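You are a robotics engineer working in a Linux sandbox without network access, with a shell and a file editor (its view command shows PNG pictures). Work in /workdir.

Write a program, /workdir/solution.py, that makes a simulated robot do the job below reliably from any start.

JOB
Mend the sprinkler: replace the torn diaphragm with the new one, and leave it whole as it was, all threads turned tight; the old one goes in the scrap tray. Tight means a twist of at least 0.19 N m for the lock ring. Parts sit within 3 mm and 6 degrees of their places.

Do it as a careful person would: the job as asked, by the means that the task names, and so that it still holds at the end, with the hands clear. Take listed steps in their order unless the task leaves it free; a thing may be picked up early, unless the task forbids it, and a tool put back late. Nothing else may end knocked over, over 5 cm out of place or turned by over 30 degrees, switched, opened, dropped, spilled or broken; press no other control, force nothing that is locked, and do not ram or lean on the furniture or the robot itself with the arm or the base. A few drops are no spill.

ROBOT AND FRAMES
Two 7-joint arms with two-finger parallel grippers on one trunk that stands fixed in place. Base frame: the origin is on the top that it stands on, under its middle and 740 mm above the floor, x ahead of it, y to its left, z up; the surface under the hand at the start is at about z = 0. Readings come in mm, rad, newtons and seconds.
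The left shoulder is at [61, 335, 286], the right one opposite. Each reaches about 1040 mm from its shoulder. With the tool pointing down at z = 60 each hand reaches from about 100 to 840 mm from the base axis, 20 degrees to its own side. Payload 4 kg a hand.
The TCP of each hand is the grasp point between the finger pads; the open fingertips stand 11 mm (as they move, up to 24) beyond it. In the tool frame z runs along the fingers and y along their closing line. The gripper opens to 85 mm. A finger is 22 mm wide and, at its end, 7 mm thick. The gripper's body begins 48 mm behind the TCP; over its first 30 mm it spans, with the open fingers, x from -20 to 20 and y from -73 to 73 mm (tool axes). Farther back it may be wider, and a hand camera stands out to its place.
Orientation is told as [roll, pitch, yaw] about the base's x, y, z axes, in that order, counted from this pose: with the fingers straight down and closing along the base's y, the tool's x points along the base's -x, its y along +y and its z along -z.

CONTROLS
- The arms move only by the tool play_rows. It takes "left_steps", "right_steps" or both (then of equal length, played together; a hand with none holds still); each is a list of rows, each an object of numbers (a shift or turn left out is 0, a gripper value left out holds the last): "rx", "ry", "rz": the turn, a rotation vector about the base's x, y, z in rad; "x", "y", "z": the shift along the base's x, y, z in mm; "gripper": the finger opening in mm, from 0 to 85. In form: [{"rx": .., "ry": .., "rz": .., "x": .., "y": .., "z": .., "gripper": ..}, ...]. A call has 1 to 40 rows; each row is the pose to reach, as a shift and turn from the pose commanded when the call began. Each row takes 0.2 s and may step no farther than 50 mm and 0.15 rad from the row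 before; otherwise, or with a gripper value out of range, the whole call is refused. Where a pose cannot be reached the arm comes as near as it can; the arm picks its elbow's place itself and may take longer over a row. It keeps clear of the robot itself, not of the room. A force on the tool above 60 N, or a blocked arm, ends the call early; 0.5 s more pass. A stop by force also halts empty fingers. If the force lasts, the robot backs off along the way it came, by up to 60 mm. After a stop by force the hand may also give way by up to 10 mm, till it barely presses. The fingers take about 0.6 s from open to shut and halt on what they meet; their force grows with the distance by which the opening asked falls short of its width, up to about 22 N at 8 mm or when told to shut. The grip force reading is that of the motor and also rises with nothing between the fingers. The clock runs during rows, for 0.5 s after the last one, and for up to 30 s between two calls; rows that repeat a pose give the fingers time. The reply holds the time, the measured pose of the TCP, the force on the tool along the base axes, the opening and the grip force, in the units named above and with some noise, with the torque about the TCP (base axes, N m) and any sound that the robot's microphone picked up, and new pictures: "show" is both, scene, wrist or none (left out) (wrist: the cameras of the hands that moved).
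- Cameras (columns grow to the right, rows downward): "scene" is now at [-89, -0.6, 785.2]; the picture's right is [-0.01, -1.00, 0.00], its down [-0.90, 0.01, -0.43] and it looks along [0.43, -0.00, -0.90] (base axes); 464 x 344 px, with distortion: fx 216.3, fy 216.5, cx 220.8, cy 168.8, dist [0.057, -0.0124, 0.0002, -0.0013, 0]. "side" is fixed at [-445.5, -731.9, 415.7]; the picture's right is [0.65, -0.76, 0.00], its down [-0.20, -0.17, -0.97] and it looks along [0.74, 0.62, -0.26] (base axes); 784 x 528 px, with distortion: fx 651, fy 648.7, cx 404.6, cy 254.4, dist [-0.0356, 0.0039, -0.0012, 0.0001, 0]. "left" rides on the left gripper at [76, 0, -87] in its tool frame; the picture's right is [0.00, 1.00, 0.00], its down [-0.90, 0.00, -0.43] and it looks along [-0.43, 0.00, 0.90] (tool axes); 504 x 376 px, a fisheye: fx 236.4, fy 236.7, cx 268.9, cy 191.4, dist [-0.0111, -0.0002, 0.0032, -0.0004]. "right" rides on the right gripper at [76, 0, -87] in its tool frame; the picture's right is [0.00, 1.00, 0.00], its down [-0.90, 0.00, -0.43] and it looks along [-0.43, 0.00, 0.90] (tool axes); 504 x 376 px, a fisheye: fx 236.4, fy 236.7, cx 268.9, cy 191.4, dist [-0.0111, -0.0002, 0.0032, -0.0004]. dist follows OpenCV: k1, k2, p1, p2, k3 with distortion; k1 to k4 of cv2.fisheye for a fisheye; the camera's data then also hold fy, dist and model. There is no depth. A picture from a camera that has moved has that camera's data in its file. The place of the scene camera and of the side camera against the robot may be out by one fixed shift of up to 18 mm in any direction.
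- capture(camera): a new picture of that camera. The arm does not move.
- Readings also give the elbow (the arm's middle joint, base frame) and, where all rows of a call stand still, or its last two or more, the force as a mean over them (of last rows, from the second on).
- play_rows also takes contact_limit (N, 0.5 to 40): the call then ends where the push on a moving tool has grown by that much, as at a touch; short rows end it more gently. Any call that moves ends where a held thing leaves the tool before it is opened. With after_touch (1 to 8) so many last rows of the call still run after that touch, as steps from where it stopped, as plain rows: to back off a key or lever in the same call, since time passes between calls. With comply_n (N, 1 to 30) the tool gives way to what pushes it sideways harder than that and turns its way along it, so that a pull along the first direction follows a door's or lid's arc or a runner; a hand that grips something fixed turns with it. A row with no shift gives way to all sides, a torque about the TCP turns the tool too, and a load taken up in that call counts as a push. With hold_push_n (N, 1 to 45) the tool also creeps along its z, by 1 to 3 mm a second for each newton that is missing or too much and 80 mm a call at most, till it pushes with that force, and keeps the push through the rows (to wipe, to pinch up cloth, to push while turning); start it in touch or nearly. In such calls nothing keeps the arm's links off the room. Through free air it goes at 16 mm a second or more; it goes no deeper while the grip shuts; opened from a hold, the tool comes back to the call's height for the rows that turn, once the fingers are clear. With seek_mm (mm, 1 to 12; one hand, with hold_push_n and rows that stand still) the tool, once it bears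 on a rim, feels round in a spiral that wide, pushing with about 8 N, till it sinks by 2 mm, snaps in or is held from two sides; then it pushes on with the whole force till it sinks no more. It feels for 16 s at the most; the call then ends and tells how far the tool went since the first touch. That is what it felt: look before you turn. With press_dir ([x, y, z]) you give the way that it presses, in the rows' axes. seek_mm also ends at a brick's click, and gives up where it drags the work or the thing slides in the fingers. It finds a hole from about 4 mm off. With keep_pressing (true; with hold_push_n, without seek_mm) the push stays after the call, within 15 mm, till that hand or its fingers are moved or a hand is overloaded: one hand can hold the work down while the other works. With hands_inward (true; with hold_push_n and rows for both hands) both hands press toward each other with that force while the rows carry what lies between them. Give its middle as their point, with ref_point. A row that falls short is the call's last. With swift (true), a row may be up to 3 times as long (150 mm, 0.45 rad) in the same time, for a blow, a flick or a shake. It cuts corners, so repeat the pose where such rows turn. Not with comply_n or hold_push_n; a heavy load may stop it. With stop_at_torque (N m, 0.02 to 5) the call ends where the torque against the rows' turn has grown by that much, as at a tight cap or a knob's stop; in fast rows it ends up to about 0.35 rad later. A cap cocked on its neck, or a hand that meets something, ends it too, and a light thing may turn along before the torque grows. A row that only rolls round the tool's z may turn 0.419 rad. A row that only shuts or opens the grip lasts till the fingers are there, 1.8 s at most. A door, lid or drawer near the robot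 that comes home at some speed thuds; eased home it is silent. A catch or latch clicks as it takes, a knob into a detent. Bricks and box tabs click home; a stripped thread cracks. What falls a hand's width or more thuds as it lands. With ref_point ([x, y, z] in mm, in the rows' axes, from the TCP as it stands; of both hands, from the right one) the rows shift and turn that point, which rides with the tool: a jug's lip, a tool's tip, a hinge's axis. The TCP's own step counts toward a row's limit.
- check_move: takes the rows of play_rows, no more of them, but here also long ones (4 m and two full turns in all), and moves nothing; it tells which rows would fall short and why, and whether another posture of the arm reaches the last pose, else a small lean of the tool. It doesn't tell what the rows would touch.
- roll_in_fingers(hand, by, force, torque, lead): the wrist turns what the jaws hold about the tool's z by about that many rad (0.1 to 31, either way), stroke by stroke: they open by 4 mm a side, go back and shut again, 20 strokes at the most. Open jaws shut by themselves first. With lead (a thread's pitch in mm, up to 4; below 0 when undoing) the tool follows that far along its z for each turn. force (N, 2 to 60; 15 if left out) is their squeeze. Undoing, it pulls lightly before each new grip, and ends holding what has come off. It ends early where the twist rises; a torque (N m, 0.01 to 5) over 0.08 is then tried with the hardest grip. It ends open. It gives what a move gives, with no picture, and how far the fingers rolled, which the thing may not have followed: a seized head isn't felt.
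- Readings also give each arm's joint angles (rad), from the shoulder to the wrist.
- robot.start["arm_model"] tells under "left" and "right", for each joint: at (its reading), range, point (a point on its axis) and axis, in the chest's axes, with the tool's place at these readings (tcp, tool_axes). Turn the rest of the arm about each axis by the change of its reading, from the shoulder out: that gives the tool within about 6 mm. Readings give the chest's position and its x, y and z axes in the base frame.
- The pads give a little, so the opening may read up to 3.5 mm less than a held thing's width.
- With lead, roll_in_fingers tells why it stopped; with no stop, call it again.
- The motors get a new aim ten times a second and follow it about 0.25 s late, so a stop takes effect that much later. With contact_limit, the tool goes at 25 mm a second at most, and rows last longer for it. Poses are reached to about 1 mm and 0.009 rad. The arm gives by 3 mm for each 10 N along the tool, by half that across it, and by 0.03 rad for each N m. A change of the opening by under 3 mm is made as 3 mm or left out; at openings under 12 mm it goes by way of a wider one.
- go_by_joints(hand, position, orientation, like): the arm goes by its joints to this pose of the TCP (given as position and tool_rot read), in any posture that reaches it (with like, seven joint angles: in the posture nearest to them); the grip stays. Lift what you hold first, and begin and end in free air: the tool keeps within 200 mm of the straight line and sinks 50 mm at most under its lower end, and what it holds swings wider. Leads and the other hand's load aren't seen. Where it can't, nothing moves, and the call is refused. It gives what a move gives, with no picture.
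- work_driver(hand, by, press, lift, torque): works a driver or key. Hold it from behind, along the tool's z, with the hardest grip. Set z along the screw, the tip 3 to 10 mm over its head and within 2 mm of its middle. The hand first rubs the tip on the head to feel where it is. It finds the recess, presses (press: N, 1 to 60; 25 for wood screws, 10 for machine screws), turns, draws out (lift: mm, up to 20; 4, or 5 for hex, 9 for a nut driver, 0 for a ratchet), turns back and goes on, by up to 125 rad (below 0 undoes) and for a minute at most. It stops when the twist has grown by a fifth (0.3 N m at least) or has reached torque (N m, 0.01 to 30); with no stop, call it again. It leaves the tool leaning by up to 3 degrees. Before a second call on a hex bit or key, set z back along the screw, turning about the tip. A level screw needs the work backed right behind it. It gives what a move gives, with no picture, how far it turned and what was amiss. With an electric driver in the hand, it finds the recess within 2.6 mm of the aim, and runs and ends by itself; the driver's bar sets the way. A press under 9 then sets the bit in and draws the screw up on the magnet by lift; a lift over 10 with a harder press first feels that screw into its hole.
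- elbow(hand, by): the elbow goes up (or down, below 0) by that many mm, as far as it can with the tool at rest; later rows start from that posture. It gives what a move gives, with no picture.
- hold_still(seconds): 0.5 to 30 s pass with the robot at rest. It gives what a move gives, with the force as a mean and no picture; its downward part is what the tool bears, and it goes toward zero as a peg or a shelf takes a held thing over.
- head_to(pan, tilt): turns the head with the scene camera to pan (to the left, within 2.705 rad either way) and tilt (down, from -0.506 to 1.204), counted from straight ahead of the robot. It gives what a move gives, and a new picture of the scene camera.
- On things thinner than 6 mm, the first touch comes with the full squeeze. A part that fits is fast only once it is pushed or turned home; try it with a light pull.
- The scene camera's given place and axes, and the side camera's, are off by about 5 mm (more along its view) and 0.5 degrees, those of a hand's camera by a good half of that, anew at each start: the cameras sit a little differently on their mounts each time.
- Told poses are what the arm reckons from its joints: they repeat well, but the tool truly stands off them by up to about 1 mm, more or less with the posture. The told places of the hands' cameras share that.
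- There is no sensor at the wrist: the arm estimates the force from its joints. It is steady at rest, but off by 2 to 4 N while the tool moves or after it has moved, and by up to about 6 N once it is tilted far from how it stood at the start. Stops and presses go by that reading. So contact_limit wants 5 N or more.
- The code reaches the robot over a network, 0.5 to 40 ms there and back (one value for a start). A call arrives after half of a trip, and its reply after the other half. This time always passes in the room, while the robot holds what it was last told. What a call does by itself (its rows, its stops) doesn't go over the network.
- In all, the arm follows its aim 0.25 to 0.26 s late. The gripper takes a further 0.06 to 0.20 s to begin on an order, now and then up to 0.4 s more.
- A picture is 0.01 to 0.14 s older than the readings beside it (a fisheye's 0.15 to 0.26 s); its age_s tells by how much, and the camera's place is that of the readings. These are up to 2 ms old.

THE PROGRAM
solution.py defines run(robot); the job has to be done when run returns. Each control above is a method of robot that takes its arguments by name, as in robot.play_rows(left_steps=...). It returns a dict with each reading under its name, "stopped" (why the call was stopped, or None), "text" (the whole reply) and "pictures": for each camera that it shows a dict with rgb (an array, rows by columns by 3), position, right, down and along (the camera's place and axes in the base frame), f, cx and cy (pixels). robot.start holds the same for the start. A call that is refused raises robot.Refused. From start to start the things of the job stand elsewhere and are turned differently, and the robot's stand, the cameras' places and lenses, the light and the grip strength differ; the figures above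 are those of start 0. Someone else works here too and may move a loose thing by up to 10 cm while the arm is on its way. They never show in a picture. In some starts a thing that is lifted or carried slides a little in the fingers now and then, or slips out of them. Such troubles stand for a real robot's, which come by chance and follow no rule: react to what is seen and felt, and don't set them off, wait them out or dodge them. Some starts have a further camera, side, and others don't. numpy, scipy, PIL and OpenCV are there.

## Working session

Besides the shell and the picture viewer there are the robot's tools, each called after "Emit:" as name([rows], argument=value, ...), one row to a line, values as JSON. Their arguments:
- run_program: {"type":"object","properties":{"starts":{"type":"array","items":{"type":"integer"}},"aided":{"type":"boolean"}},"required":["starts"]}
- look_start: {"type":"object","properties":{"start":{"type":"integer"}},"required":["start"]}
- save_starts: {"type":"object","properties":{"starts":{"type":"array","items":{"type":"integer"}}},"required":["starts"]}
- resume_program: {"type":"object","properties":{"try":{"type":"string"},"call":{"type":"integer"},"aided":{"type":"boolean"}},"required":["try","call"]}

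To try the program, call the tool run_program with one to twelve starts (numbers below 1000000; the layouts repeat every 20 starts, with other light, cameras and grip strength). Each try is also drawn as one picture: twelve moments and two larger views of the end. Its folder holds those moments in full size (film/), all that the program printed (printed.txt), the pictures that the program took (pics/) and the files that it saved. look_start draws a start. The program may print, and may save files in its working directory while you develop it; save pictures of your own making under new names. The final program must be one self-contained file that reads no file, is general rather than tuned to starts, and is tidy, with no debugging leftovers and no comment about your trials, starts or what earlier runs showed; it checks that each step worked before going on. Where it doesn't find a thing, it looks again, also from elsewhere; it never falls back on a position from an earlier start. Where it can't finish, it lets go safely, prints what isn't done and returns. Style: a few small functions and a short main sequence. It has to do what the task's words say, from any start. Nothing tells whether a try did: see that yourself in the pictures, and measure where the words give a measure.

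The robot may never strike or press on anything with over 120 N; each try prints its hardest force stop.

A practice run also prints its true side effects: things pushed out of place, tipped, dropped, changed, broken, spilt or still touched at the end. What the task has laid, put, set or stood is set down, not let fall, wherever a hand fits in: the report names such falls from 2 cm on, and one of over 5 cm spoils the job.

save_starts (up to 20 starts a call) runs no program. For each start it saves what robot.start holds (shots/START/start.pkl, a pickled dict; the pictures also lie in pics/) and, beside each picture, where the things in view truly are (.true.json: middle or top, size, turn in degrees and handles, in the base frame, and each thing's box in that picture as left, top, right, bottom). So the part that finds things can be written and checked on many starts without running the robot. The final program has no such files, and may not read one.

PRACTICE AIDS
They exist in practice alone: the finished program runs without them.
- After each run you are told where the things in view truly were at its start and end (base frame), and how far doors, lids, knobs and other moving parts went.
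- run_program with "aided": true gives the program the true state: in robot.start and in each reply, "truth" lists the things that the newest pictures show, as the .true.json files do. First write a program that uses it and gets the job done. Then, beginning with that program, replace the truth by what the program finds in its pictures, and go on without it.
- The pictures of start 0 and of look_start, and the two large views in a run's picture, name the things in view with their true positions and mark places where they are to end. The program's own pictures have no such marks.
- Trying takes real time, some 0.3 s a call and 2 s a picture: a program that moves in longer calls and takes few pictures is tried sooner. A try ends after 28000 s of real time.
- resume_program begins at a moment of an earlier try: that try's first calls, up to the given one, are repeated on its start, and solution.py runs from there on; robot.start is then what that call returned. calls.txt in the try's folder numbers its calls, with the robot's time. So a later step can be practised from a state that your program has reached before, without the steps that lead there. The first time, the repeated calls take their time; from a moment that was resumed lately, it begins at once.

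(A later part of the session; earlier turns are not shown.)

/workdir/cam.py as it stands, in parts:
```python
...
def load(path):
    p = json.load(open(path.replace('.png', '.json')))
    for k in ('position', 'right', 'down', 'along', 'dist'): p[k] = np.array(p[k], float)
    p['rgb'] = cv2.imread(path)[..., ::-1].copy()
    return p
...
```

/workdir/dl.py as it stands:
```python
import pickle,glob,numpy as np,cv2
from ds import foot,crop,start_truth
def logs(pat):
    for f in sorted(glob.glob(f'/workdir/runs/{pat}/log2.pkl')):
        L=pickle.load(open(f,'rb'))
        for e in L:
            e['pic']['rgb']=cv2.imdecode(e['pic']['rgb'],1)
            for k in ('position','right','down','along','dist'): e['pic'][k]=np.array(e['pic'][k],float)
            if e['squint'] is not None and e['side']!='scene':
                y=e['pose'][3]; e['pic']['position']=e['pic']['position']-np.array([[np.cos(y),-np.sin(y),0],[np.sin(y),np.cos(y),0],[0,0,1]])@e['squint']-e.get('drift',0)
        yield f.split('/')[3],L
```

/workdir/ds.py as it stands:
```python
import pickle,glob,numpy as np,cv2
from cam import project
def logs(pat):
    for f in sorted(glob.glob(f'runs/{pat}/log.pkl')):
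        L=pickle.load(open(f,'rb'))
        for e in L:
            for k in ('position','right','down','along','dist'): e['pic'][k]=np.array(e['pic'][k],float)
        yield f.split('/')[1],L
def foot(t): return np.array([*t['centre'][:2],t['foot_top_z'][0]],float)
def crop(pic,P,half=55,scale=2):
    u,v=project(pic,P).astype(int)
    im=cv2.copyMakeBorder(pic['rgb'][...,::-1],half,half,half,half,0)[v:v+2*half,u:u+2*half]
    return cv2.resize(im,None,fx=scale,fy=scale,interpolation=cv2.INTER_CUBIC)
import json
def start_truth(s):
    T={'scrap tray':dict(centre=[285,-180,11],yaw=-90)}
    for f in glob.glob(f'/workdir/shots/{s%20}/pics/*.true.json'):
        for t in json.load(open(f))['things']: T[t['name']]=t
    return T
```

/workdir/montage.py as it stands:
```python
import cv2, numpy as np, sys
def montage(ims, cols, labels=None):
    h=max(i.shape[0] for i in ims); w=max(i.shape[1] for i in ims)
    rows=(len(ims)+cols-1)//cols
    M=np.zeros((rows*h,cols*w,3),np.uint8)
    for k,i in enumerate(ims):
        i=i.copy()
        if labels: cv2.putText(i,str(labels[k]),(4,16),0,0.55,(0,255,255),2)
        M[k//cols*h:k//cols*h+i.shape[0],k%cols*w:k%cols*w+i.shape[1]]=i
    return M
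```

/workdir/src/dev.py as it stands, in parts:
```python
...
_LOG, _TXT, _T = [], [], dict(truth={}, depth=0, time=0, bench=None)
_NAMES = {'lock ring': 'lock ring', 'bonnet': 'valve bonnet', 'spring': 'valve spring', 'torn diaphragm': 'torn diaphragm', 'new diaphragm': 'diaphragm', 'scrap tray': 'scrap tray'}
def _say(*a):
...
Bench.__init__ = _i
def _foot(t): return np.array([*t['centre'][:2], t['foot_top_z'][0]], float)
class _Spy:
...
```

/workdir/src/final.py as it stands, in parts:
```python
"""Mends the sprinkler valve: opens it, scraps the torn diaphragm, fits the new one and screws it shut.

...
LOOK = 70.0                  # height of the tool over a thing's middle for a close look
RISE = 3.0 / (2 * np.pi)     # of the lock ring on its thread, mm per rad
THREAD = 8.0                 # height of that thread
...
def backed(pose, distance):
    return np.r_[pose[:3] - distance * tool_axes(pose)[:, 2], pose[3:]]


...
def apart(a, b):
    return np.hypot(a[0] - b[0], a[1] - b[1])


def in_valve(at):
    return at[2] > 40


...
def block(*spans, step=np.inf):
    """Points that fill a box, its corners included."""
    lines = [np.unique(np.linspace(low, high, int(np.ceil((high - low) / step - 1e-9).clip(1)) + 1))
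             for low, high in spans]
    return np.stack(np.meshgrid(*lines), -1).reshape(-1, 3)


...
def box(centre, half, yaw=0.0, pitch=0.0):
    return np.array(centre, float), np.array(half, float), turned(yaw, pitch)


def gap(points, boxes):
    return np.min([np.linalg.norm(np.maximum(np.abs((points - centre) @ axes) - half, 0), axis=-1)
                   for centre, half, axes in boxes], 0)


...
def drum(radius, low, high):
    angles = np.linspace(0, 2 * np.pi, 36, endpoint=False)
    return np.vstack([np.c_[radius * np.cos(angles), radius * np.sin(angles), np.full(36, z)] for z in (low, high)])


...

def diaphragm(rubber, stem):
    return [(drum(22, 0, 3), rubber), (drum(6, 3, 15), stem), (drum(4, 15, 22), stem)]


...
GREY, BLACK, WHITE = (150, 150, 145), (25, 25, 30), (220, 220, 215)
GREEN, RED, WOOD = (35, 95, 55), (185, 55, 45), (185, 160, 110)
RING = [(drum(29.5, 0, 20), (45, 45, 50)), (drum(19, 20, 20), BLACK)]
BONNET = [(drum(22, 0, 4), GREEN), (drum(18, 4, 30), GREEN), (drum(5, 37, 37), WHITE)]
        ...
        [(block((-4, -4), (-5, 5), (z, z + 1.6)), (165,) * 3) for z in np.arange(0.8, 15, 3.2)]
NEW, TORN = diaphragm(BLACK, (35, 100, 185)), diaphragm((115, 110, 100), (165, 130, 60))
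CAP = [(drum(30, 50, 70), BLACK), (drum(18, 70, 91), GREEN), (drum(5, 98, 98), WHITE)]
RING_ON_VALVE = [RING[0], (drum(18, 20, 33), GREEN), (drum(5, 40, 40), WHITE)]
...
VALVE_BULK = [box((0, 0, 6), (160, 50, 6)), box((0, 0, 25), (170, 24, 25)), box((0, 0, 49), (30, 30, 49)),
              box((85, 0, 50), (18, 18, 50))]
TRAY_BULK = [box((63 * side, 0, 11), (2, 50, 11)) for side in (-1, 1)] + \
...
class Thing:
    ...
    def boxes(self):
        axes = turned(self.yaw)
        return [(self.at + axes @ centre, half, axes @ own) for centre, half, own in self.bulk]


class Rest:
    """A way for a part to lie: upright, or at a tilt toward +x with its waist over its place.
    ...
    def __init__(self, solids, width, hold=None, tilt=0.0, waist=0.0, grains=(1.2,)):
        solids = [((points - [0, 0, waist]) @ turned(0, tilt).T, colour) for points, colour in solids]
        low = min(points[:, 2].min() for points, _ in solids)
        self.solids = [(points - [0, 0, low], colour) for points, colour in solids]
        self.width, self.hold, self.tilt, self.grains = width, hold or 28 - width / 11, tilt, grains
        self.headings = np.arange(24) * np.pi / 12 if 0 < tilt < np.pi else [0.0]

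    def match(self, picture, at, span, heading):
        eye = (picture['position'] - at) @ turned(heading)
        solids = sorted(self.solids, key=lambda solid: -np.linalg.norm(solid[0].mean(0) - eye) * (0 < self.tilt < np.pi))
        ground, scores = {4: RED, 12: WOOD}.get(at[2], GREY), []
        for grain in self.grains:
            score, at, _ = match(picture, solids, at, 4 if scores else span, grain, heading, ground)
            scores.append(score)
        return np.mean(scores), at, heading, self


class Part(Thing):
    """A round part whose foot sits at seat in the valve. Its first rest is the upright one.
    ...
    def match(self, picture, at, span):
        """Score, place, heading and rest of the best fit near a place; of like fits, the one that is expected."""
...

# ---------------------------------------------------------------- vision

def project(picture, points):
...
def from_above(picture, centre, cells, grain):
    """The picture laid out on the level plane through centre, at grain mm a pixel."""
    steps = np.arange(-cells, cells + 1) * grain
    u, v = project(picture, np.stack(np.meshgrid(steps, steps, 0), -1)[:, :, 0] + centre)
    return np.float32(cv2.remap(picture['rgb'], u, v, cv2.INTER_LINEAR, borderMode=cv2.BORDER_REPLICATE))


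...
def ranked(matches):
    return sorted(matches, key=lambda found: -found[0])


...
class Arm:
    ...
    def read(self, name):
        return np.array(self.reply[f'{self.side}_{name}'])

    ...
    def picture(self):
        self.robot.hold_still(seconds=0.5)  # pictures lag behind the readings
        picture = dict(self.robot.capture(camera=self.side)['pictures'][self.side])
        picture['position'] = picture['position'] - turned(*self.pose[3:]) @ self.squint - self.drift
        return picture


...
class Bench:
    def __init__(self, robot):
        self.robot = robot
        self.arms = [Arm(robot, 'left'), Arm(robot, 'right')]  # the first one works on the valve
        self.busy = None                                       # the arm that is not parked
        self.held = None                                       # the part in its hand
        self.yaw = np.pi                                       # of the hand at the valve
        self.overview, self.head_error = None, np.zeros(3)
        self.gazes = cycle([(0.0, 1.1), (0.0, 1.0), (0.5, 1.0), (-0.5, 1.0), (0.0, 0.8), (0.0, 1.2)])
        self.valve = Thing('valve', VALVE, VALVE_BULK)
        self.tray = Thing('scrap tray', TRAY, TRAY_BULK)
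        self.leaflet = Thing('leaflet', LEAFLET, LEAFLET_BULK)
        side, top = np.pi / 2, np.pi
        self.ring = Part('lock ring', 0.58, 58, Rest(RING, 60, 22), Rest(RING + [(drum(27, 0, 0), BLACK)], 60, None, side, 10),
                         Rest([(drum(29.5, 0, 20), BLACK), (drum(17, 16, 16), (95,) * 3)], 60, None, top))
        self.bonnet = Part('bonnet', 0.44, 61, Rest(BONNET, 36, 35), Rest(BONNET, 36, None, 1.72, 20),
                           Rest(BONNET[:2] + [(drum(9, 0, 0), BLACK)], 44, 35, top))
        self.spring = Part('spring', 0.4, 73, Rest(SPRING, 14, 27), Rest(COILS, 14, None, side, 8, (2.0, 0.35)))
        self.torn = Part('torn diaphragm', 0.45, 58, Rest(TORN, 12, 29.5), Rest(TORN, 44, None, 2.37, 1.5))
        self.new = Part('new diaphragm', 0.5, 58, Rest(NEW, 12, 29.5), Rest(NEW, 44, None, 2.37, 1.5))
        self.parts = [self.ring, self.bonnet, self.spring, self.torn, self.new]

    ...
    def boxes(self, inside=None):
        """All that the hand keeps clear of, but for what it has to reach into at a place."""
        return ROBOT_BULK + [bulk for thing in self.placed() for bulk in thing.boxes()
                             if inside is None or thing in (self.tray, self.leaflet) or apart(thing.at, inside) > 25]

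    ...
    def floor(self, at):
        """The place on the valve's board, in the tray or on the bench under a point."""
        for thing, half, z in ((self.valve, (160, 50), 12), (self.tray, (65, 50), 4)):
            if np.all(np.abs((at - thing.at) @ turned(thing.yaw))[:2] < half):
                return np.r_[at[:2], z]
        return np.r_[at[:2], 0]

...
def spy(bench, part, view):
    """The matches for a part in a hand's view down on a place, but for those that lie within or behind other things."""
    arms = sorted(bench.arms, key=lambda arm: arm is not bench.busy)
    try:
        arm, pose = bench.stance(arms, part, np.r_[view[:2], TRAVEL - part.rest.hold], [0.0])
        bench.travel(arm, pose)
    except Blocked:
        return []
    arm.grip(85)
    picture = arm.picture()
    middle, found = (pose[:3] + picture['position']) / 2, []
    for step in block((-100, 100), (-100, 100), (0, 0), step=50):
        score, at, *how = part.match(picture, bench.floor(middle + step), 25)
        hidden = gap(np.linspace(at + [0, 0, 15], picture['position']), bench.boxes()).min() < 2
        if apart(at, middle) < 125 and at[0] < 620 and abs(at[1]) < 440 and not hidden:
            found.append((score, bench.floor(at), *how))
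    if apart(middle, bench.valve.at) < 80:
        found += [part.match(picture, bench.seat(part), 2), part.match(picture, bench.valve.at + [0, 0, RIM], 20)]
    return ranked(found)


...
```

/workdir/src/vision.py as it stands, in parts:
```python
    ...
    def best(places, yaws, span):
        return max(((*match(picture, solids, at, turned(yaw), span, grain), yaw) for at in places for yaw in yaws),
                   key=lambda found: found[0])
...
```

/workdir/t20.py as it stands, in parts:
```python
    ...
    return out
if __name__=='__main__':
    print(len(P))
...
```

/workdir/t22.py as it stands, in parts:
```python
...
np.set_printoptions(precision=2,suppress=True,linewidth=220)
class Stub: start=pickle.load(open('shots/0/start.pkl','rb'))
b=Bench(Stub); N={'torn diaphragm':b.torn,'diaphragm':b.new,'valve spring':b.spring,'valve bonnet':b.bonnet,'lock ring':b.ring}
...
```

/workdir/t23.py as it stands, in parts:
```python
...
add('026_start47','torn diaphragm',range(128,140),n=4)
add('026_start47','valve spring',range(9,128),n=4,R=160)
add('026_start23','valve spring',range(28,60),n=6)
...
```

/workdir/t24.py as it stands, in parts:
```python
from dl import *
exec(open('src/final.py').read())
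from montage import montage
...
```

View /workdir/v/a.png

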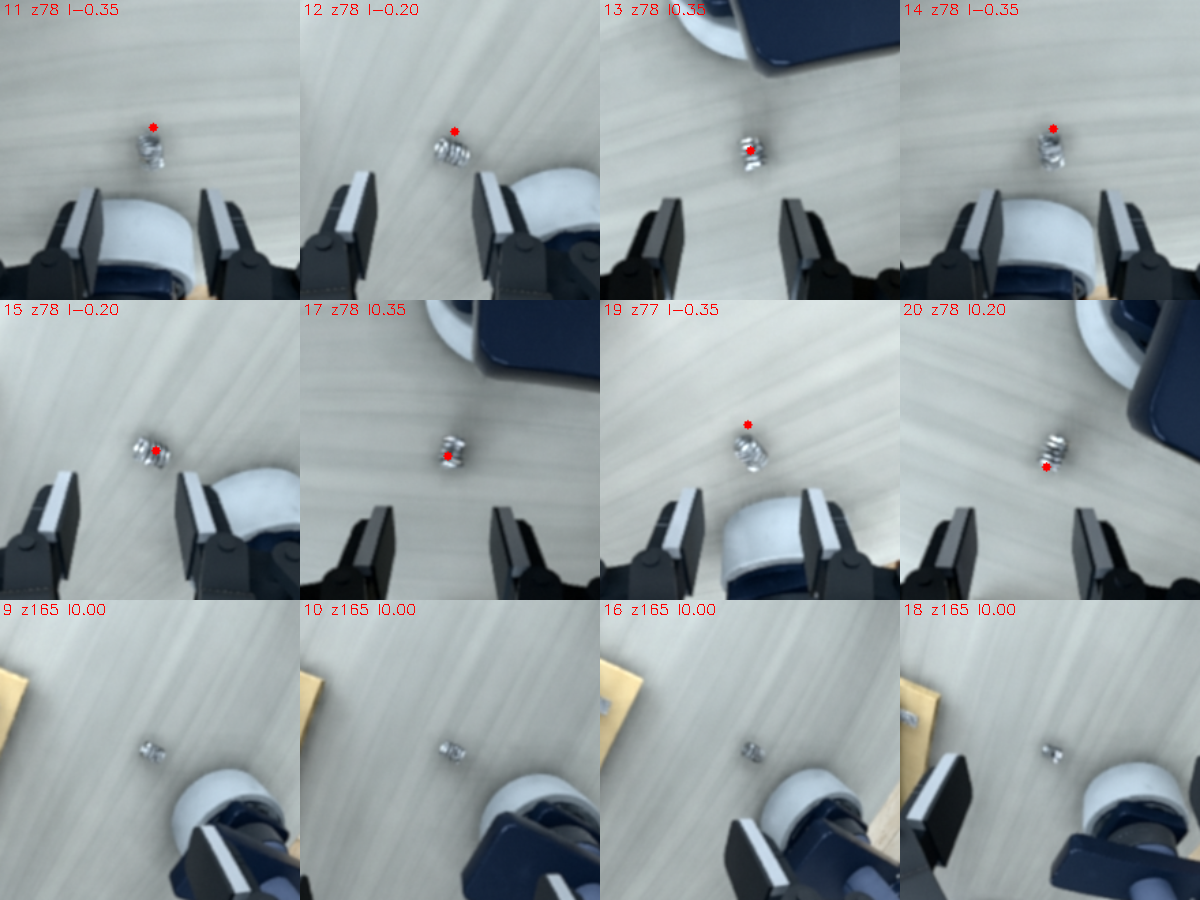

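```bash
cd /workdir && cat > t25.py <<'P'
# glitter detector for the spring
from dl import *
import sys,collections,os
exec(open('src/final.py').read())
np.set_printoptions(precision=2,suppress=True,linewidth=220)
class Stub: start=pickle.load(open('shots/0/start.pkl','rb'))
def bench_of(n,e,skip):
    b=Bench(Stub); N={'lock ring':b.ring,'valve bonnet':b.bonnet,'valve spring':b.spring,'torn diaphragm':b.torn,'diaphragm':b.new}
    T=start_truth(int(n.split('start')[1])%20)
    for th,m in ((b.valve,'lock ring'),(b.tray,'scrap tray'),(b.leaflet,'leaflet')):
        t=e['truth'].get(m,T[m]) if th is b.tray else T[m]
        th.at=np.r_[t['centre'][:2],0.]; th.yaw=np.radians(t['yaw'])
    for m,p in N.items():
        t=e['truth'].get(m); p.at=None if not t or m==skip else np.r_[t['centre'][:2],max(0,t['foot_top_z'][0])]
    return b
def data(name):
    f='d_%s.pkl'%name.replace(' ','_')
    if os.path.exists(f): return pickle.load(open(f,'rb'))
    TR,FA=[],[]
    for n,L in logs('02[0-9]_*'):
        E=[e for e in L if e['pose'] is not None and e['side']!='scene']; c=collections.Counter()
        for e in E:
            t=e['truth'].get(name); mid=(e['pose'][:3]+e['pic']['position'])/2; close=e['pose'][2]<140
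            if t and t['centre'][2]<35 and (apart(t['centre'],backed(e['pose'],(8-e['pose'][2])/np.cos(e['pose'][4])))<25 if close else apart(t['centre'],mid)<110):
                k=(close,10<t['tilt']<170); c[k]+=1
                if c[k]<=12: TR.append((n,e))
        H=[e for e in E if e['pose'][2]>150 and 'spy' in e['tag']]; FA+=[(n,e) for e in H[::max(1,len(H)//10)]]
    pickle.dump((TR,FA),open(f,'wb')); return TR,FA
def evaluate(name,f,show=False):
    TR,FA=data(name); R=collections.defaultdict(list); F=[]
    for n,e in TR:
        t=e['truth'][name]; b=bench_of(n,e,name); at=b.floor(np.r_[t['centre'][:2],0.])
        s,p=f(e['pic'],at+[5,-5,0],15)[:2]
        near=gap(at[None]+[0,0,5],b.boxes())[0]<22
        R['close' if e['pose'][2]<140 else 'far','lying' if 10<t['tilt']<170 else 'up','near' if near else 'tray' if at[2]==4 else ''].append((s,apart(p,at)))
    for k in sorted(R):
        v=np.array(R[k]); print('  ',*k,len(v),'score',np.percentile(v[:,0],[0,10,50]),'pos',np.percentile(v[:,1],[50,90,100]))
    for n,e in FA:
        b=bench_of(n,e,name); t=e['truth'].get(name); pic=e['pic']; mid=(e['pose'][:3]+pic['position'])/2
        for step in block((-100,100),(-100,100),(0,0),step=50):
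            s,at=f(pic,b.floor(mid+step),25)[:2]
            if apart(at,mid)<125 and at[0]<620 and abs(at[1])<440 and (not t or apart(at,t['centre'])>40) and gap(np.linspace(at+[0,0,15],pic['position']),b.boxes()).min()>=2: F.append((s,pic,at))
    F.sort(key=lambda x:-x[0]); print('   false',len(FA),np.array([x[0] for x in F])[[0,1,2,5,10,20,40]])
    if show:
        from montage import montage
        cv2.imwrite('v/a.png',montage([cv2.resize(crop(p,a+[0,0,8],30,2),(120,120)) for s,p,a in F[:30]],10))
if __name__=='__main__':
  for s1,s2,r,pw in ((2,1.5,7,1),(1.2,1.5,7,1),(3,1.5,7,1),(2,1.5,7,.5),(2,2.5,7,1)):
    print(s1,s2,r,pw); C={}
    def f(pic,at,span):
        if id(pic) not in C:
            C.clear(); g=np.float32(pic['rgb']).mean(2); fine=cv2.GaussianBlur(np.abs(g-cv2.GaussianBlur(g,(0,0),s1)),(0,0),s2)
            C[id(pic)]=dict(pic,rgb=np.dstack([-120*(fine/12)**pw]*3))
        return match(C[id(pic)],[(drum(r,3,12),BLACK)],at,span)
    evaluate('valve spring',f)
P
time python3 t25.py
```

```text
2 1.5 7 1
   close lying  44 score [0.49 0.6  0.72] pos [1.31 2.67 3.58]
   close lying near 2 score [0.48 0.49 0.52] pos [3.   3.11 3.13]
   close up  67 score [0.6  0.63 0.71] pos [1.85 3.81 6.48]
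   far lying  35 score [0.42 0.52 0.69] pos [2.86 4.35 5.79]
   far lying near 16 score [0.41 0.47 0.54] pos [ 4.33  8.74 10.39]
   far up  20 score [0.66 0.68 0.74] pos [1.83 3.71 4.35]
   far up near 5 score [0.58 0.63 0.73] pos [3.08 4.76 5.48]
   false 103 [0.78 0.75 0.73 0.69 0.66 0.64 0.59]
1.2 1.5 7 1
   close lying  44 score [0.48 0.58 0.7 ] pos [1.2  2.64 3.38]
   close lying near 2 score [0.54 0.54 0.56] pos [2.35 2.64 2.71]
   close up  67 score [0.51 0.61 0.7 ] pos [1.8  3.63 5.29]
   far lying  35 score [0.4  0.44 0.67] pos [2.84 4.36 5.4 ]
   far lying near 16 score [0.37 0.44 0.52] pos [ 3.14  7.94 10.36]
   far up  20 score [0.58 0.62 0.69] pos [1.93 3.97 4.38]
   far up near 5 score [0.54 0.58 0.7 ] pos [3.3  4.58 5.27]
   false 103 [0.79 0.75 0.72 0.7  0.66 0.64 0.58]
3 1.5 7 1
   close lying  44 score [0.48 0.57 0.73] pos [1.6  2.82 3.66]
   close lying near 2 score [0.46 0.47 0.5 ] pos [4.29 4.71 4.81]
   close up  67 score [0.58 0.64 0.7 ] pos [1.98 4.77 7.6 ]
   far lying  35 score [0.41 0.53 0.7 ] pos [2.59 4.5  5.72]
   far lying near 16 score [0.46 0.49 0.53] pos [ 5.09 10.9  22.32]
   far up  20 score [0.67 0.68 0.77] pos [1.67 4.05 4.23]
   far up near 5 score [0.62 0.67 0.78] pos [3.22 4.95 5.75]
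   false 103 [0.74 0.72 0.71 0.67 0.64 0.62 0.58]
2 1.5 7 0.5
   close lying  44 score [0.48 0.57 0.68] pos [1.49 3.08 3.68]
   close lying near 2 score [0.43 0.43 0.45] pos [3.12 3.3  3.34]
   close up  67 score [0.54 0.61 0.69] pos [2.07 5.12 6.85]
   far lying  35 score [0.4  0.49 0.63] pos [3.26 4.99 6.46]
   far lying near 16 score [0.39 0.43 0.49] pos [ 4.81 10.12 22.34]
   far up  20 score [0.61 0.64 0.7 ] pos [2.02 4.82 5.56]
   far up near 5 score [0.59 0.6  0.69] pos [3.21 4.57 5.47]
   false 103 [0.72 0.72 0.71 0.67 0.65 0.61 0.58]
2 2.5 7 1
   close lying  44 score [0.54 0.63 0.75] pos [1.26 2.58 3.62]
   close lying near 2 score [0.52 0.52 0.55] pos [3.16 3.33 3.37]
   close up  67 score [0.63 0.68 0.75] pos [1.95 3.63 6.03]
   far lying  35 score [0.44 0.53 0.71] pos [2.87 4.53 5.34]
   far lying near 16 score [0.45 0.49 0.55] pos [3.82 8.4  9.68]
   far up  20 score [0.69 0.71 0.77] pos [1.77 4.03 4.49]
   far up near 5 score [0.65 0.68 0.76] pos [3.09 4.6  5.32]
   false 103 [0.78 0.74 0.74 0.72 0.67 0.65 0.61]
real	0m43.881s
user	0m41.984s
sys	0m2.034s
```

```bash
cd /workdir && cat > t26.py <<'P'
from t25 import *
C={}
def f(pic,at,span):
    if id(pic) not in C:
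        C.clear(); g=np.float32(pic['rgb']).mean(2); fine=cv2.GaussianBlur(np.abs(g-cv2.GaussianBlur(g,(0,0),2)),(0,0),2.5)
        C[id(pic)]=dict(pic,rgb=np.dstack([-10*fine]*3))
    return match(C[id(pic)],[(drum(7,3,12),BLACK)],at,span)
evaluate('valve spring',f,True)
P
python3 t26.py | tail -1
```

```text
   false 103 [0.78 0.74 0.74 0.72 0.67 0.65 0.61]
```

View /workdir/v/a.png

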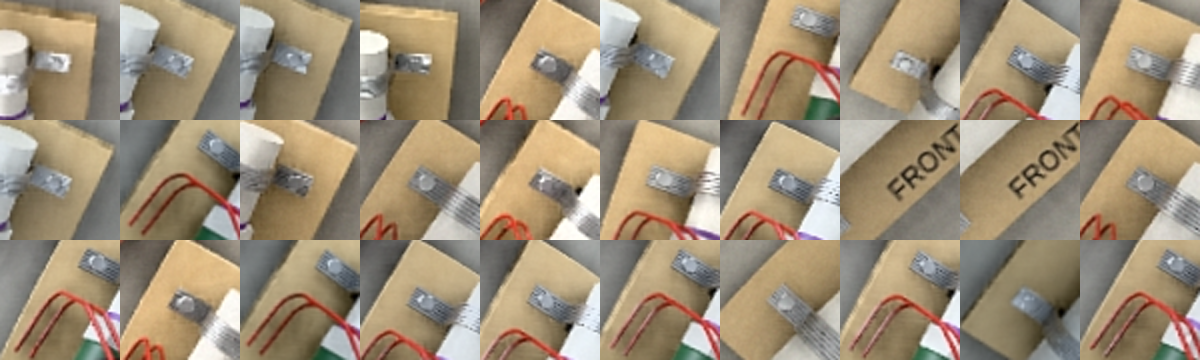

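```bash
cd /workdir && sed -i "s/if apart(at,mid)<125 and at\[0\]<620/if b.floor(at)[2]==at[2] and (at[2]<12 or BOARD) and apart(at,mid)<125 and at[0]<620/; s/^def bench_of/BOARD=False\ndef bench_of/" t25.py && cat > t26.py <<'P'
from t25 import *
C={}
for gain,r,gr in ((10,7,1.2),(20,7,1.2),(20,6,1.8),(20,7,2.4),(20,7,1.8)):
  print(gain,r,gr); C.clear()
  def f(pic,at,span):
    if id(pic) not in C:
        C.clear(); g=np.float32(pic['rgb']).mean(2); fine=cv2.GaussianBlur(np.abs(g-cv2.GaussianBlur(g,(0,0),2)),(0,0),2)
        C[id(pic)]=dict(pic,rgb=np.dstack([-gain*fine]*3))
    return match(C[id(pic)],[(drum(r,3,12),BLACK)],at,span,gr)
  evaluate('valve spring',f,True)
P
python3 t26.py
```

```text
10 7 1.2
   close lying  44 score [0.51 0.62 0.73] pos [1.29 2.6  3.59]
   close lying near 2 score [0.5  0.51 0.53] pos [3.08 3.21 3.24]
   close up  67 score [0.62 0.66 0.73] pos [1.86 3.7  6.25]
   far lying  35 score [0.44 0.54 0.7 ] pos [2.84 4.46 5.54]
   far lying near 16 score [0.43 0.49 0.55] pos [ 3.88  8.55 10.02]
   far up  20 score [0.68 0.7  0.76] pos [1.79 4.16 4.43]
   far up near 5 score [0.62 0.66 0.75] pos [3.16 4.72 5.48]
   false 103 [0.56 0.55 0.53 0.52 0.49 0.47 0.44]
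20 7 1.2
   close lying  44 score [0.52 0.63 0.75] pos [1.29 2.6  3.59]
   close lying near 2 score [0.52 0.52 0.55] pos [3.08 3.21 3.24]
   close up  67 score [0.63 0.67 0.74] pos [1.86 3.7  6.25]
   far lying  35 score [0.51 0.6  0.75] pos [2.84 4.46 5.54]
   far lying near 16 score [0.45 0.52 0.58] pos [ 4.15  8.55 10.02]
   far up  20 score [0.71 0.72 0.77] pos [1.79 4.16 4.43]
   far up near 5 score [0.63 0.67 0.76] pos [3.16 4.72 5.48]
   false 103 [0.64 0.6  0.56 0.55 0.53 0.5  0.46]
20 6 1.8
   close lying  44 score [0.69 0.74 0.87] pos [1.78 3.38 4.96]
   close lying near 2 score [0.63 0.63 0.65] pos [3.62 3.86 3.92]
   close up  67 score [0.73 0.8  0.86] pos [2.56 4.92 5.72]
   far lying  35 score [0.67 0.74 0.84] pos [2.71 4.57 5.11]
   far lying near 16 score [0.52 0.6  0.66] pos [4.72 7.27 8.88]
   far up  20 score [0.79 0.84 0.88] pos [1.97 4.79 4.87]
   far up near 5 score [0.77 0.78 0.85] pos [2.96 4.9  5.65]
   false 103 [0.69 0.66 0.66 0.64 0.62 0.58 0.54]
20 7 2.4
   close lying  44 score [0.81 0.88 0.93] pos [1.41 2.84 3.53]
   close lying near 2 score [0.73 0.74 0.76] pos [3.31 3.58 3.65]
   close up  67 score [0.85 0.89 0.93] pos [2.3 4.  5.2]
   far lying  35 score [0.81 0.83 0.91] pos [2.12 3.86 4.71]
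   far lying near 16 score [0.59 0.64 0.71] pos [3.07 5.18 9.52]
   far up  20 score [0.89 0.92 0.94] pos [1.76 4.35 4.66]
   far up near 5 score [0.83 0.85 0.92] pos [2.89 5.02 5.39]
   false 103 [0.75 0.67 0.66 0.64 0.61 0.57 0.52]
20 7 1.8
   close lying  44 score [0.7  0.8  0.89] pos [1.24 2.8  3.69]
   close lying near 2 score [0.67 0.67 0.7 ] pos [3.31 3.57 3.63]
   close up  67 score [0.77 0.82 0.9 ] pos [2.35 4.16 5.31]
   far lying  35 score [0.7  0.77 0.87] pos [2.47 4.17 4.81]
   far lying near 16 score [0.55 0.59 0.68] pos [3.61 6.61 9.68]
   far up  20 score [0.84 0.87 0.9 ] pos [1.78 4.37 4.62]
   far up near 5 score [0.78 0.8  0.89] pos [2.98 4.8  5.39]
   false 103 [0.66 0.66 0.64 0.63 0.6  0.57 0.52]
```

View /workdir/v/a.png

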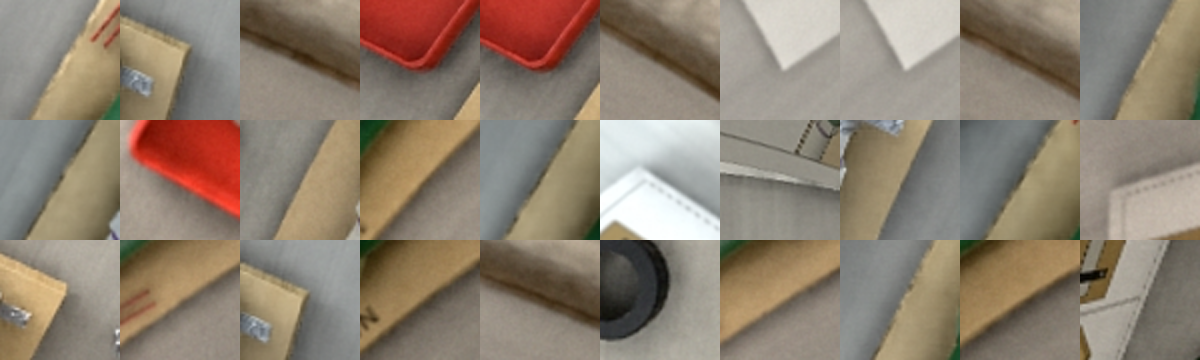

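```bash
cd /workdir && python3 - <<'P'
from t25 import *
TR,FA=data('valve spring'); ims=[]
for n,e in FA:
    b=bench_of(n,e,'')
    if apart(e['pic']['position'],b.valve.at)<90 and len(ims)<3:
        im=from_above(e['pic'],b.valve.at+[0,0,13],400,.5)
        im=cv2.warpAffine(im,cv2.getRotationMatrix2D((400,400),np.degrees(b.valve.yaw),1),(801,801))[250:551]
        im=np.uint8(np.clip(im,0,255))[...,::-1].copy()
        for k in range(-200,201,50): cv2.line(im,(400+2*k,0),(400+2*k,301),(0,0,255),1)
        for k in (-50,0,50): cv2.line(im,(0,150+2*k),(801,150+2*k),(0,0,255),1)
        ims.append(im)
cv2.imwrite('v/a.png',np.vstack(ims))
P
```

```text
(no output)
```

View /workdir/v/a.png

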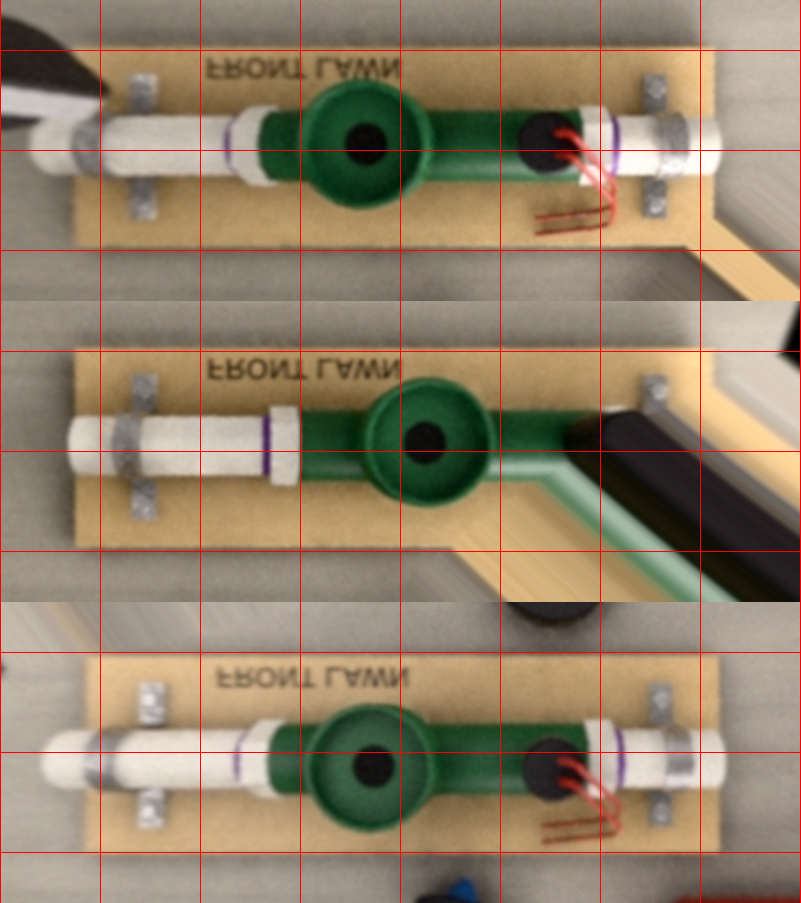

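```bash
cd /workdir && python3 - <<'P'
s=open('src/final.py').read()
def rep(a,b,n=1):
    global s
    assert s.count(a)==n,(s.count(a),a)
    s=s.replace(a,b)
rep("              box((85, 0, 50), (18, 18, 50))]","              box((85, 0, 50), (18, 18, 50)), box((127, 0, 14), (7, 36, 14)), box((-127, 0, 14), (7, 36, 14))]")
rep('''# ---------------------------------------------------------------- vision
''','''class Spring(Part):
    def match(self, picture, at, span):
        """Loose, its bare steel is found by the glitter, whichever way it lies; only then do the shapes count."""
        if in_valve(at):
            return super().match(picture, at, span)
        grey = np.float32(picture['rgb']).mean(2)
        glitter = cv2.GaussianBlur(np.abs(grey - cv2.GaussianBlur(grey, (0, 0), 2)), (0, 0), 2)
        rough, at, _ = match(dict(picture, rgb=np.dstack([-20 * glitter] * 3)), [(drum(7, 3, 12), BLACK)], at, span, 2.4)
        score, *how = super().match(picture, at, 1)
        return (rough + score) / 2, *how


# ---------------------------------------------------------------- vision
''')
rep("Part('spring', 0.4,","Spring('spring', 0.52,")
rep("        if apart(at, middle) < 125 and at[0]","        if apart(at, middle) < 125 and at[0]")
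open('src/final.py','w').write(s)
P
cat > t26.py <<'P'
import t25
from t25 import *
t25.BOARD=True
b=Bench(Stub)
TR,FA=data('valve spring'); C=collections.Counter()
for n,e in TR:
    t=e['truth']['valve spring']; r=b.spring.match(e['pic'],np.r_[t['centre'][:2],0.]+[5,-5,0],15); b.spring.rest=None
    C['close' if e['pose'][2]<140 else 'far',round(e['pose'][4],1),'lying' if 10<t['tilt']<170 else 'up',(r[3].tilt>0)==(10<t['tilt']<170)]+=1
for k in sorted(C): print(k,C[k])
t25.data=lambda n:(TR,FA[::2])
evaluate('valve spring',b.spring.match,True)
P
time python3 t26.py
```

```text
('close', np.float64(-0.4), 'lying', True) 5
('close', np.float64(-0.4), 'up', False) 2
('close', np.float64(-0.4), 'up', True) 2
('close', np.float64(-0.2), 'lying', True) 2
('close', np.float64(0.0), 'lying', True) 18
('close', np.float64(0.0), 'up', False) 29
('close', np.float64(0.0), 'up', True) 25
('close', np.float64(0.2), 'lying', False) 1
('close', np.float64(0.2), 'up', True) 2
('close', np.float64(0.4), 'lying', False) 1
('close', np.float64(0.4), 'lying', True) 19
('close', np.float64(0.4), 'up', True) 7
('far', np.float64(0.0), 'lying', False) 10
('far', np.float64(0.0), 'lying', True) 41
('far', np.float64(0.0), 'up', False) 9
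('far', np.float64(0.0), 'up', True) 16
   close lying  44 score [0.6  0.66 0.72] pos [1.87 3.24 7.1 ]
   close lying near 2 score [0.55 0.55 0.55] pos [3.23 4.89 5.3 ]
   close up  67 score [0.61 0.63 0.69] pos [ 2.35  7.45 10.9 ]
   far lying  35 score [0.58 0.62 0.68] pos [2.07 3.54 4.8 ]
   far lying near 16 score [0.37 0.42 0.49] pos [3.89 8.08 9.55]
   far up  20 score [0.63 0.63 0.78] pos [ 2.27  9.16 11.41]
   far up near 5 score [0.53 0.57 0.69] pos [4.26 7.68 9.76]
   false 52 [0.47 0.46 0.44 0.41 0.4  0.38 0.36]
real	4m26.669s
user	4m25.263s
sys	0m1.556s
```

View /workdir/v/a.png

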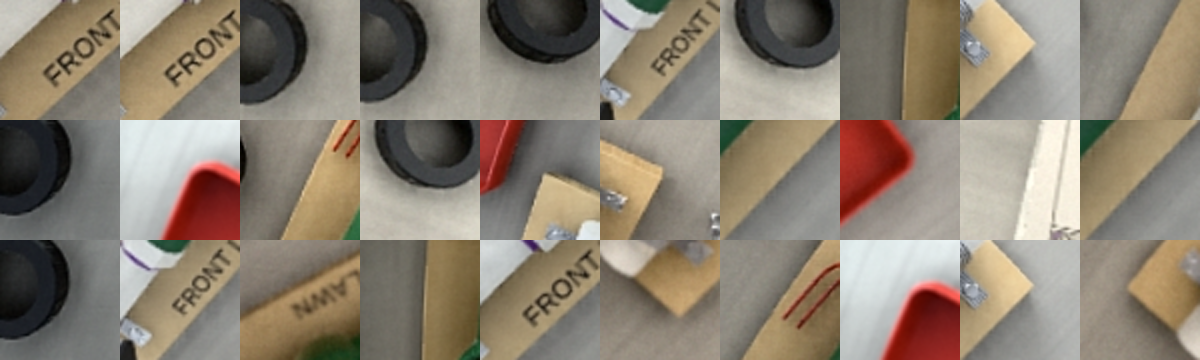

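```bash
cd /workdir && cat > t26.py <<'P'
import t25
from t25 import *
b=Bench(Stub); src=open('src/final.py').read()
TR,FA=data('valve spring')
for sp in (4,6,9):
    exec(src.replace("super().match(picture, at, 1)","super().match(picture, at, %d)"%sp)); b=Bench(Stub); b.spring.rest=None
    C=collections.defaultdict(list)
    for n,e in TR:
        t=e['truth']['valve spring']; at=np.r_[t['centre'][:2],0.]; r=b.spring.match(e['pic'],at+[5,-5,0],15)
        C['close' if e['pose'][2]<140 else 'far',float(np.sign(round(e['pose'][4],1))),'lying' if 10<t['tilt']<170 else 'up'].append((r[0],(r[3].tilt>0)!=(10<t['tilt']<170),apart(r[1],at)))
    print(sp)
    for k in sorted(C): v=np.array(C[k]); print('  ',k,len(v),'wrong',int(v[:,1].sum()),'score',np.percentile(v[:,0],[0,10,50]),'pos',np.percentile(v[:,2],[50,90,100]))
P
time python3 t26.py
```

```text
4
   ('close', -1.0, 'lying') 7 wrong 0 score [0.6  0.61 0.64] pos [3.29 5.17 7.1 ]
   ('close', -1.0, 'up') 4 wrong 1 score [0.64 0.65 0.69] pos [1.1  1.76 1.82]
   ('close', 0.0, 'lying') 18 wrong 0 score [0.68 0.69 0.74] pos [1.32 2.79 2.95]
   ('close', 0.0, 'up') 54 wrong 1 score [0.68 0.73 0.82] pos [2.19 3.55 6.23]
   ('close', 1.0, 'lying') 21 wrong 1 score [0.57 0.63 0.72] pos [1.89 3.3  3.94]
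   ('close', 1.0, 'up') 9 wrong 0 score [0.81 0.83 0.87] pos [1.6  2.64 3.23]
   ('far', 0.0, 'lying') 51 wrong 12 score [0.45 0.5  0.66] pos [2.25 5.25 9.84]
   ('far', 0.0, 'up') 25 wrong 0 score [0.69 0.74 0.82] pos [2.22 4.13 4.99]
6
   ('close', -1.0, 'lying') 7 wrong 0 score [0.6  0.61 0.64] pos [3.29 5.17 7.1 ]
   ('close', -1.0, 'up') 4 wrong 1 score [0.64 0.65 0.69] pos [1.1  1.76 1.82]
   ('close', 0.0, 'lying') 18 wrong 0 score [0.68 0.69 0.74] pos [1.32 2.79 2.95]
   ('close', 0.0, 'up') 54 wrong 0 score [0.69 0.74 0.82] pos [2.21 3.47 4.55]
   ('close', 1.0, 'lying') 21 wrong 1 score [0.58 0.63 0.72] pos [1.89 3.3  3.94]
   ('close', 1.0, 'up') 9 wrong 0 score [0.81 0.83 0.87] pos [1.6  2.64 3.23]
   ('far', 0.0, 'lying') 51 wrong 15 score [0.46 0.52 0.66] pos [ 2.69  7.12 13.4 ]
   ('far', 0.0, 'up') 25 wrong 0 score [0.7  0.74 0.82] pos [2.22 4.13 4.99]
9
   ('close', -1.0, 'lying') 7 wrong 0 score [0.6  0.61 0.64] pos [3.29 5.17 7.1 ]
   ('close', -1.0, 'up') 4 wrong 1 score [0.64 0.65 0.69] pos [1.1  1.77 1.82]
   ('close', 0.0, 'lying') 18 wrong 0 score [0.68 0.69 0.74] pos [1.32 2.78 2.95]
   ('close', 0.0, 'up') 54 wrong 0 score [0.69 0.74 0.82] pos [2.21 3.47 4.55]
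   ('close', 1.0, 'lying') 21 wrong 1 score [0.58 0.63 0.72] pos [1.89 3.3  3.94]
   ('close', 1.0, 'up') 9 wrong 0 score [0.81 0.83 0.87] pos [1.6  2.64 3.23]
   ('far', 0.0, 'lying') 51 wrong 17 score [0.46 0.52 0.66] pos [ 2.72  7.9  13.4 ]
   ('far', 0.0, 'up') 25 wrong 0 score [0.7  0.74 0.82] pos [2.22 4.13 4.99]
real	1m30.347s
user	1m29.935s
sys	0m0.592s
```

```bash
cd /workdir && sed -i 's/super().match(picture, at, 1)/super().match(picture, at, 5)/' src/final.py && python3 - <<'P'
from dl import *
from montage import montage
ims=[]
for n,L in logs('028_start[24]*'):
    E=[e for e in L if e.get('label')]
    for e in E[0:12:4]+E[1::2][:5]:
        t=e['truth']['torn diaphragm']; ims.append(cv2.resize(crop(e['pic'],np.array(t['centre'],float),45,2),(160,160)))
cv2.imwrite('v/a.png',montage(ims,8))
P
```

```text
(no output)
```

View /workdir/v/a.png

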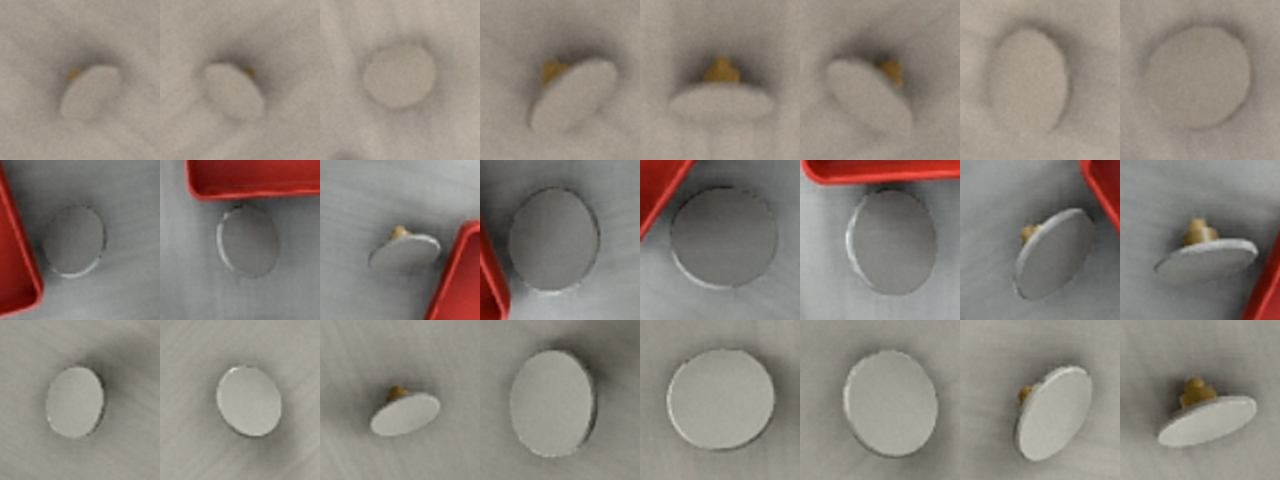

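```bash
cd /workdir && python3 - <<'P'
s=open('src/final.py').read()
def rep(a,b,n=1):
    global s
    assert s.count(a)==n,(s.count(a),a)
    s=s.replace(a,b)
rep('''def diaphragm(rubber, stem):
    return [(drum(22, 0, 3), rubber), (drum(6, 3, 15), stem), (drum(4, 15, 22), stem)]
''','''def diaphragm(rubber, stem, *marks):
    return [(drum(22, 0, 3), rubber), *marks, (drum(6, 3, 15), stem), (drum(4, 15, 22), stem)]
''')
rep("GREEN, RED, WOOD = (35, 95, 55), (185, 55, 45), (185, 160, 110)\n","GREEN, RED, WOOD, BRASS = (35, 95, 55), (185, 55, 45), (185, 160, 110), (150, 120, 60)\n")
rep("NEW, TORN = diaphragm(BLACK, (35, 100, 185)), diaphragm((115, 110, 100), (165, 130, 60))\n",
"""NEW = diaphragm(BLACK, (35, 100, 185))
TORN = diaphragm((130, 127, 120), BRASS, (block((11, 15), (-10, 2), (3, 3)), BLACK),
                 *[(drum(5, 3, 3) + [x, y, 0], (140, 85, 30)) for x, y in ((-5.5, -13.5), (-12, 4), (8, 13.5))])
""")
rep("        self.headings = np.arange(24) * np.pi / 12 if 0 < tilt < np.pi else [0.0]\n",
"        lopsided = any(apart(points.mean(0), (0, 0)) > 1 for points, _ in solids)\n        self.headings = np.arange(24) * np.pi / 12 if lopsided else [0.0]\n")
rep("        ground, scores = {4: RED, 12: WOOD}.get(at[2], GREY), []\n","        ground, scores = {0: GREY, 4: RED, 12: WOOD}.get(at[2], GREEN), []\n")
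rep('''        if in_valve(at):
            solids, ground = (RING_ON_VALVE, GREY) if self.name == 'lock ring' else (self.solids, GREEN)
            return *match(picture, solids, at, span, ground=ground), self.rests[0]
        return max((rest.match(picture, at, span, heading) for rest in self.rests for heading in rest.headings),
''','''        rests = self.rests[:1] if in_valve(at) else self.rests
        return max((rest.match(picture, at, span, heading) for rest in rests for heading in rest.headings),
''')
rep('''class Spring(Part):''','''class Ring(Part):
    def match(self, picture, at, span):
        if in_valve(at):
            return *match(picture, RING_ON_VALVE, at, span), self.rests[0]
        return super().match(picture, at, span)


class Spring(Part):''')
rep("Part('lock ring',","Ring('lock ring',")
rep("Rest(TORN, 12, 29.5), Rest(TORN, 44, None, 2.37, 1.5))","Rest(TORN, 12, 29.5),\n                         *[Rest(diaphragm((shade,) * 3, BRASS), 44, None, 2.37, 1.5) for shade in (125, 170)])")
open('src/final.py','w').write(s)
P
cat > t27.py <<'P'
import t25
from t25 import *
t25.BOARD=True
b=Bench(Stub); name='torn diaphragm'
TR,FA=data(name); part=b.torn
C=collections.defaultdict(list)
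for n,e in TR:
    t=e['truth'][name]; at=bench_of(n,e,name).floor(np.r_[t['centre'][:2],0.])
    F=[ranked(r.match(e['pic'],at+[4,-4,0],15,y) for y in r.headings)[0] for r in part.rests]
    ly=t['tilt']>10; best=ranked(F[1:])[0] if ly else F[0]; other=F[0] if ly else ranked(F[1:])[0]
    lab=e.get('label'); h=abs(np.degrees(np.angle(np.exp(1j*(best[2]-lab[2]))))) if lab and ly else 0
    C['close' if e['pose'][2]<140 else 'far','lying'+n[-2:] if ly else 'up',at[2]].append((best[0],best[0]-other[0],apart(best[1],at),h))
for k in sorted(C): v=np.array(C[k]); print('  ',*k,len(v),'score',np.percentile(v[:,0],[0,10,50]),'margin',np.percentile(v[:,1],[0,50]),'pos',np.percentile(v[:,2],[50,100]),'head',np.sort(v[:,3])[-3:].round())
if len(sys.argv)>1:
    t25.data=lambda n:([],FA[::5]); evaluate(name,part.match,True)
P
time python3 t27.py 1
```

```text
   close lying23 0.0 7 score [0.36 0.37 0.47] margin [0.12 0.18] pos [8.16 9.28] head [154. 154. 169.]
   close lying41 0.0 7 score [0.29 0.3  0.34] margin [0.06 0.16] pos [ 8.86 10.44] head [152. 152. 167.]
   close lying47 0.0 7 score [0.53 0.54 0.58] margin [0.21 0.31] pos [5.44 8.18] head [ 15. 135. 135.]
   close up 0.0 33 score [0.61 0.66 0.75] margin [0.17 0.31] pos [1.02 2.39] head [0. 0. 0.]
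   close up 4.0 17 score [0.73 0.77 0.81] margin [0.27 0.33] pos [1.05 3.  ] head [0. 0. 0.]
   far lying23 0.0 6 score [0.36 0.43 0.53] margin [0.22 0.24] pos [ 8.53 10.89] head [154. 154. 154.]
   far lying30 0.0 5 score [0.39 0.4  0.45] margin [0.1  0.14] pos [ 8.81 10.05] head [0. 0. 0.]
   far lying41 0.0 6 score [0.26 0.26 0.31] margin [0.08 0.11] pos [ 8.76 11.22] head [152. 152. 178.]
   far lying47 0.0 6 score [0.59 0.59 0.64] margin [0.26 0.39] pos [6.41 9.07] head [ 15. 150. 150.]
   far up 0.0 41 score [0.64 0.67 0.77] margin [0.17 0.34] pos [1.36 3.84] head [0. 0. 0.]
   far up 4.0 14 score [0.76 0.77 0.82] margin [0.1  0.18] pos [2.08 4.98] head [0. 0. 0.]
   false 21 [0.4  0.39 0.38 0.36 0.34 0.32 0.3 ]
real	2m43.420s
user	2m43.147s
sys	0m0.412s
```

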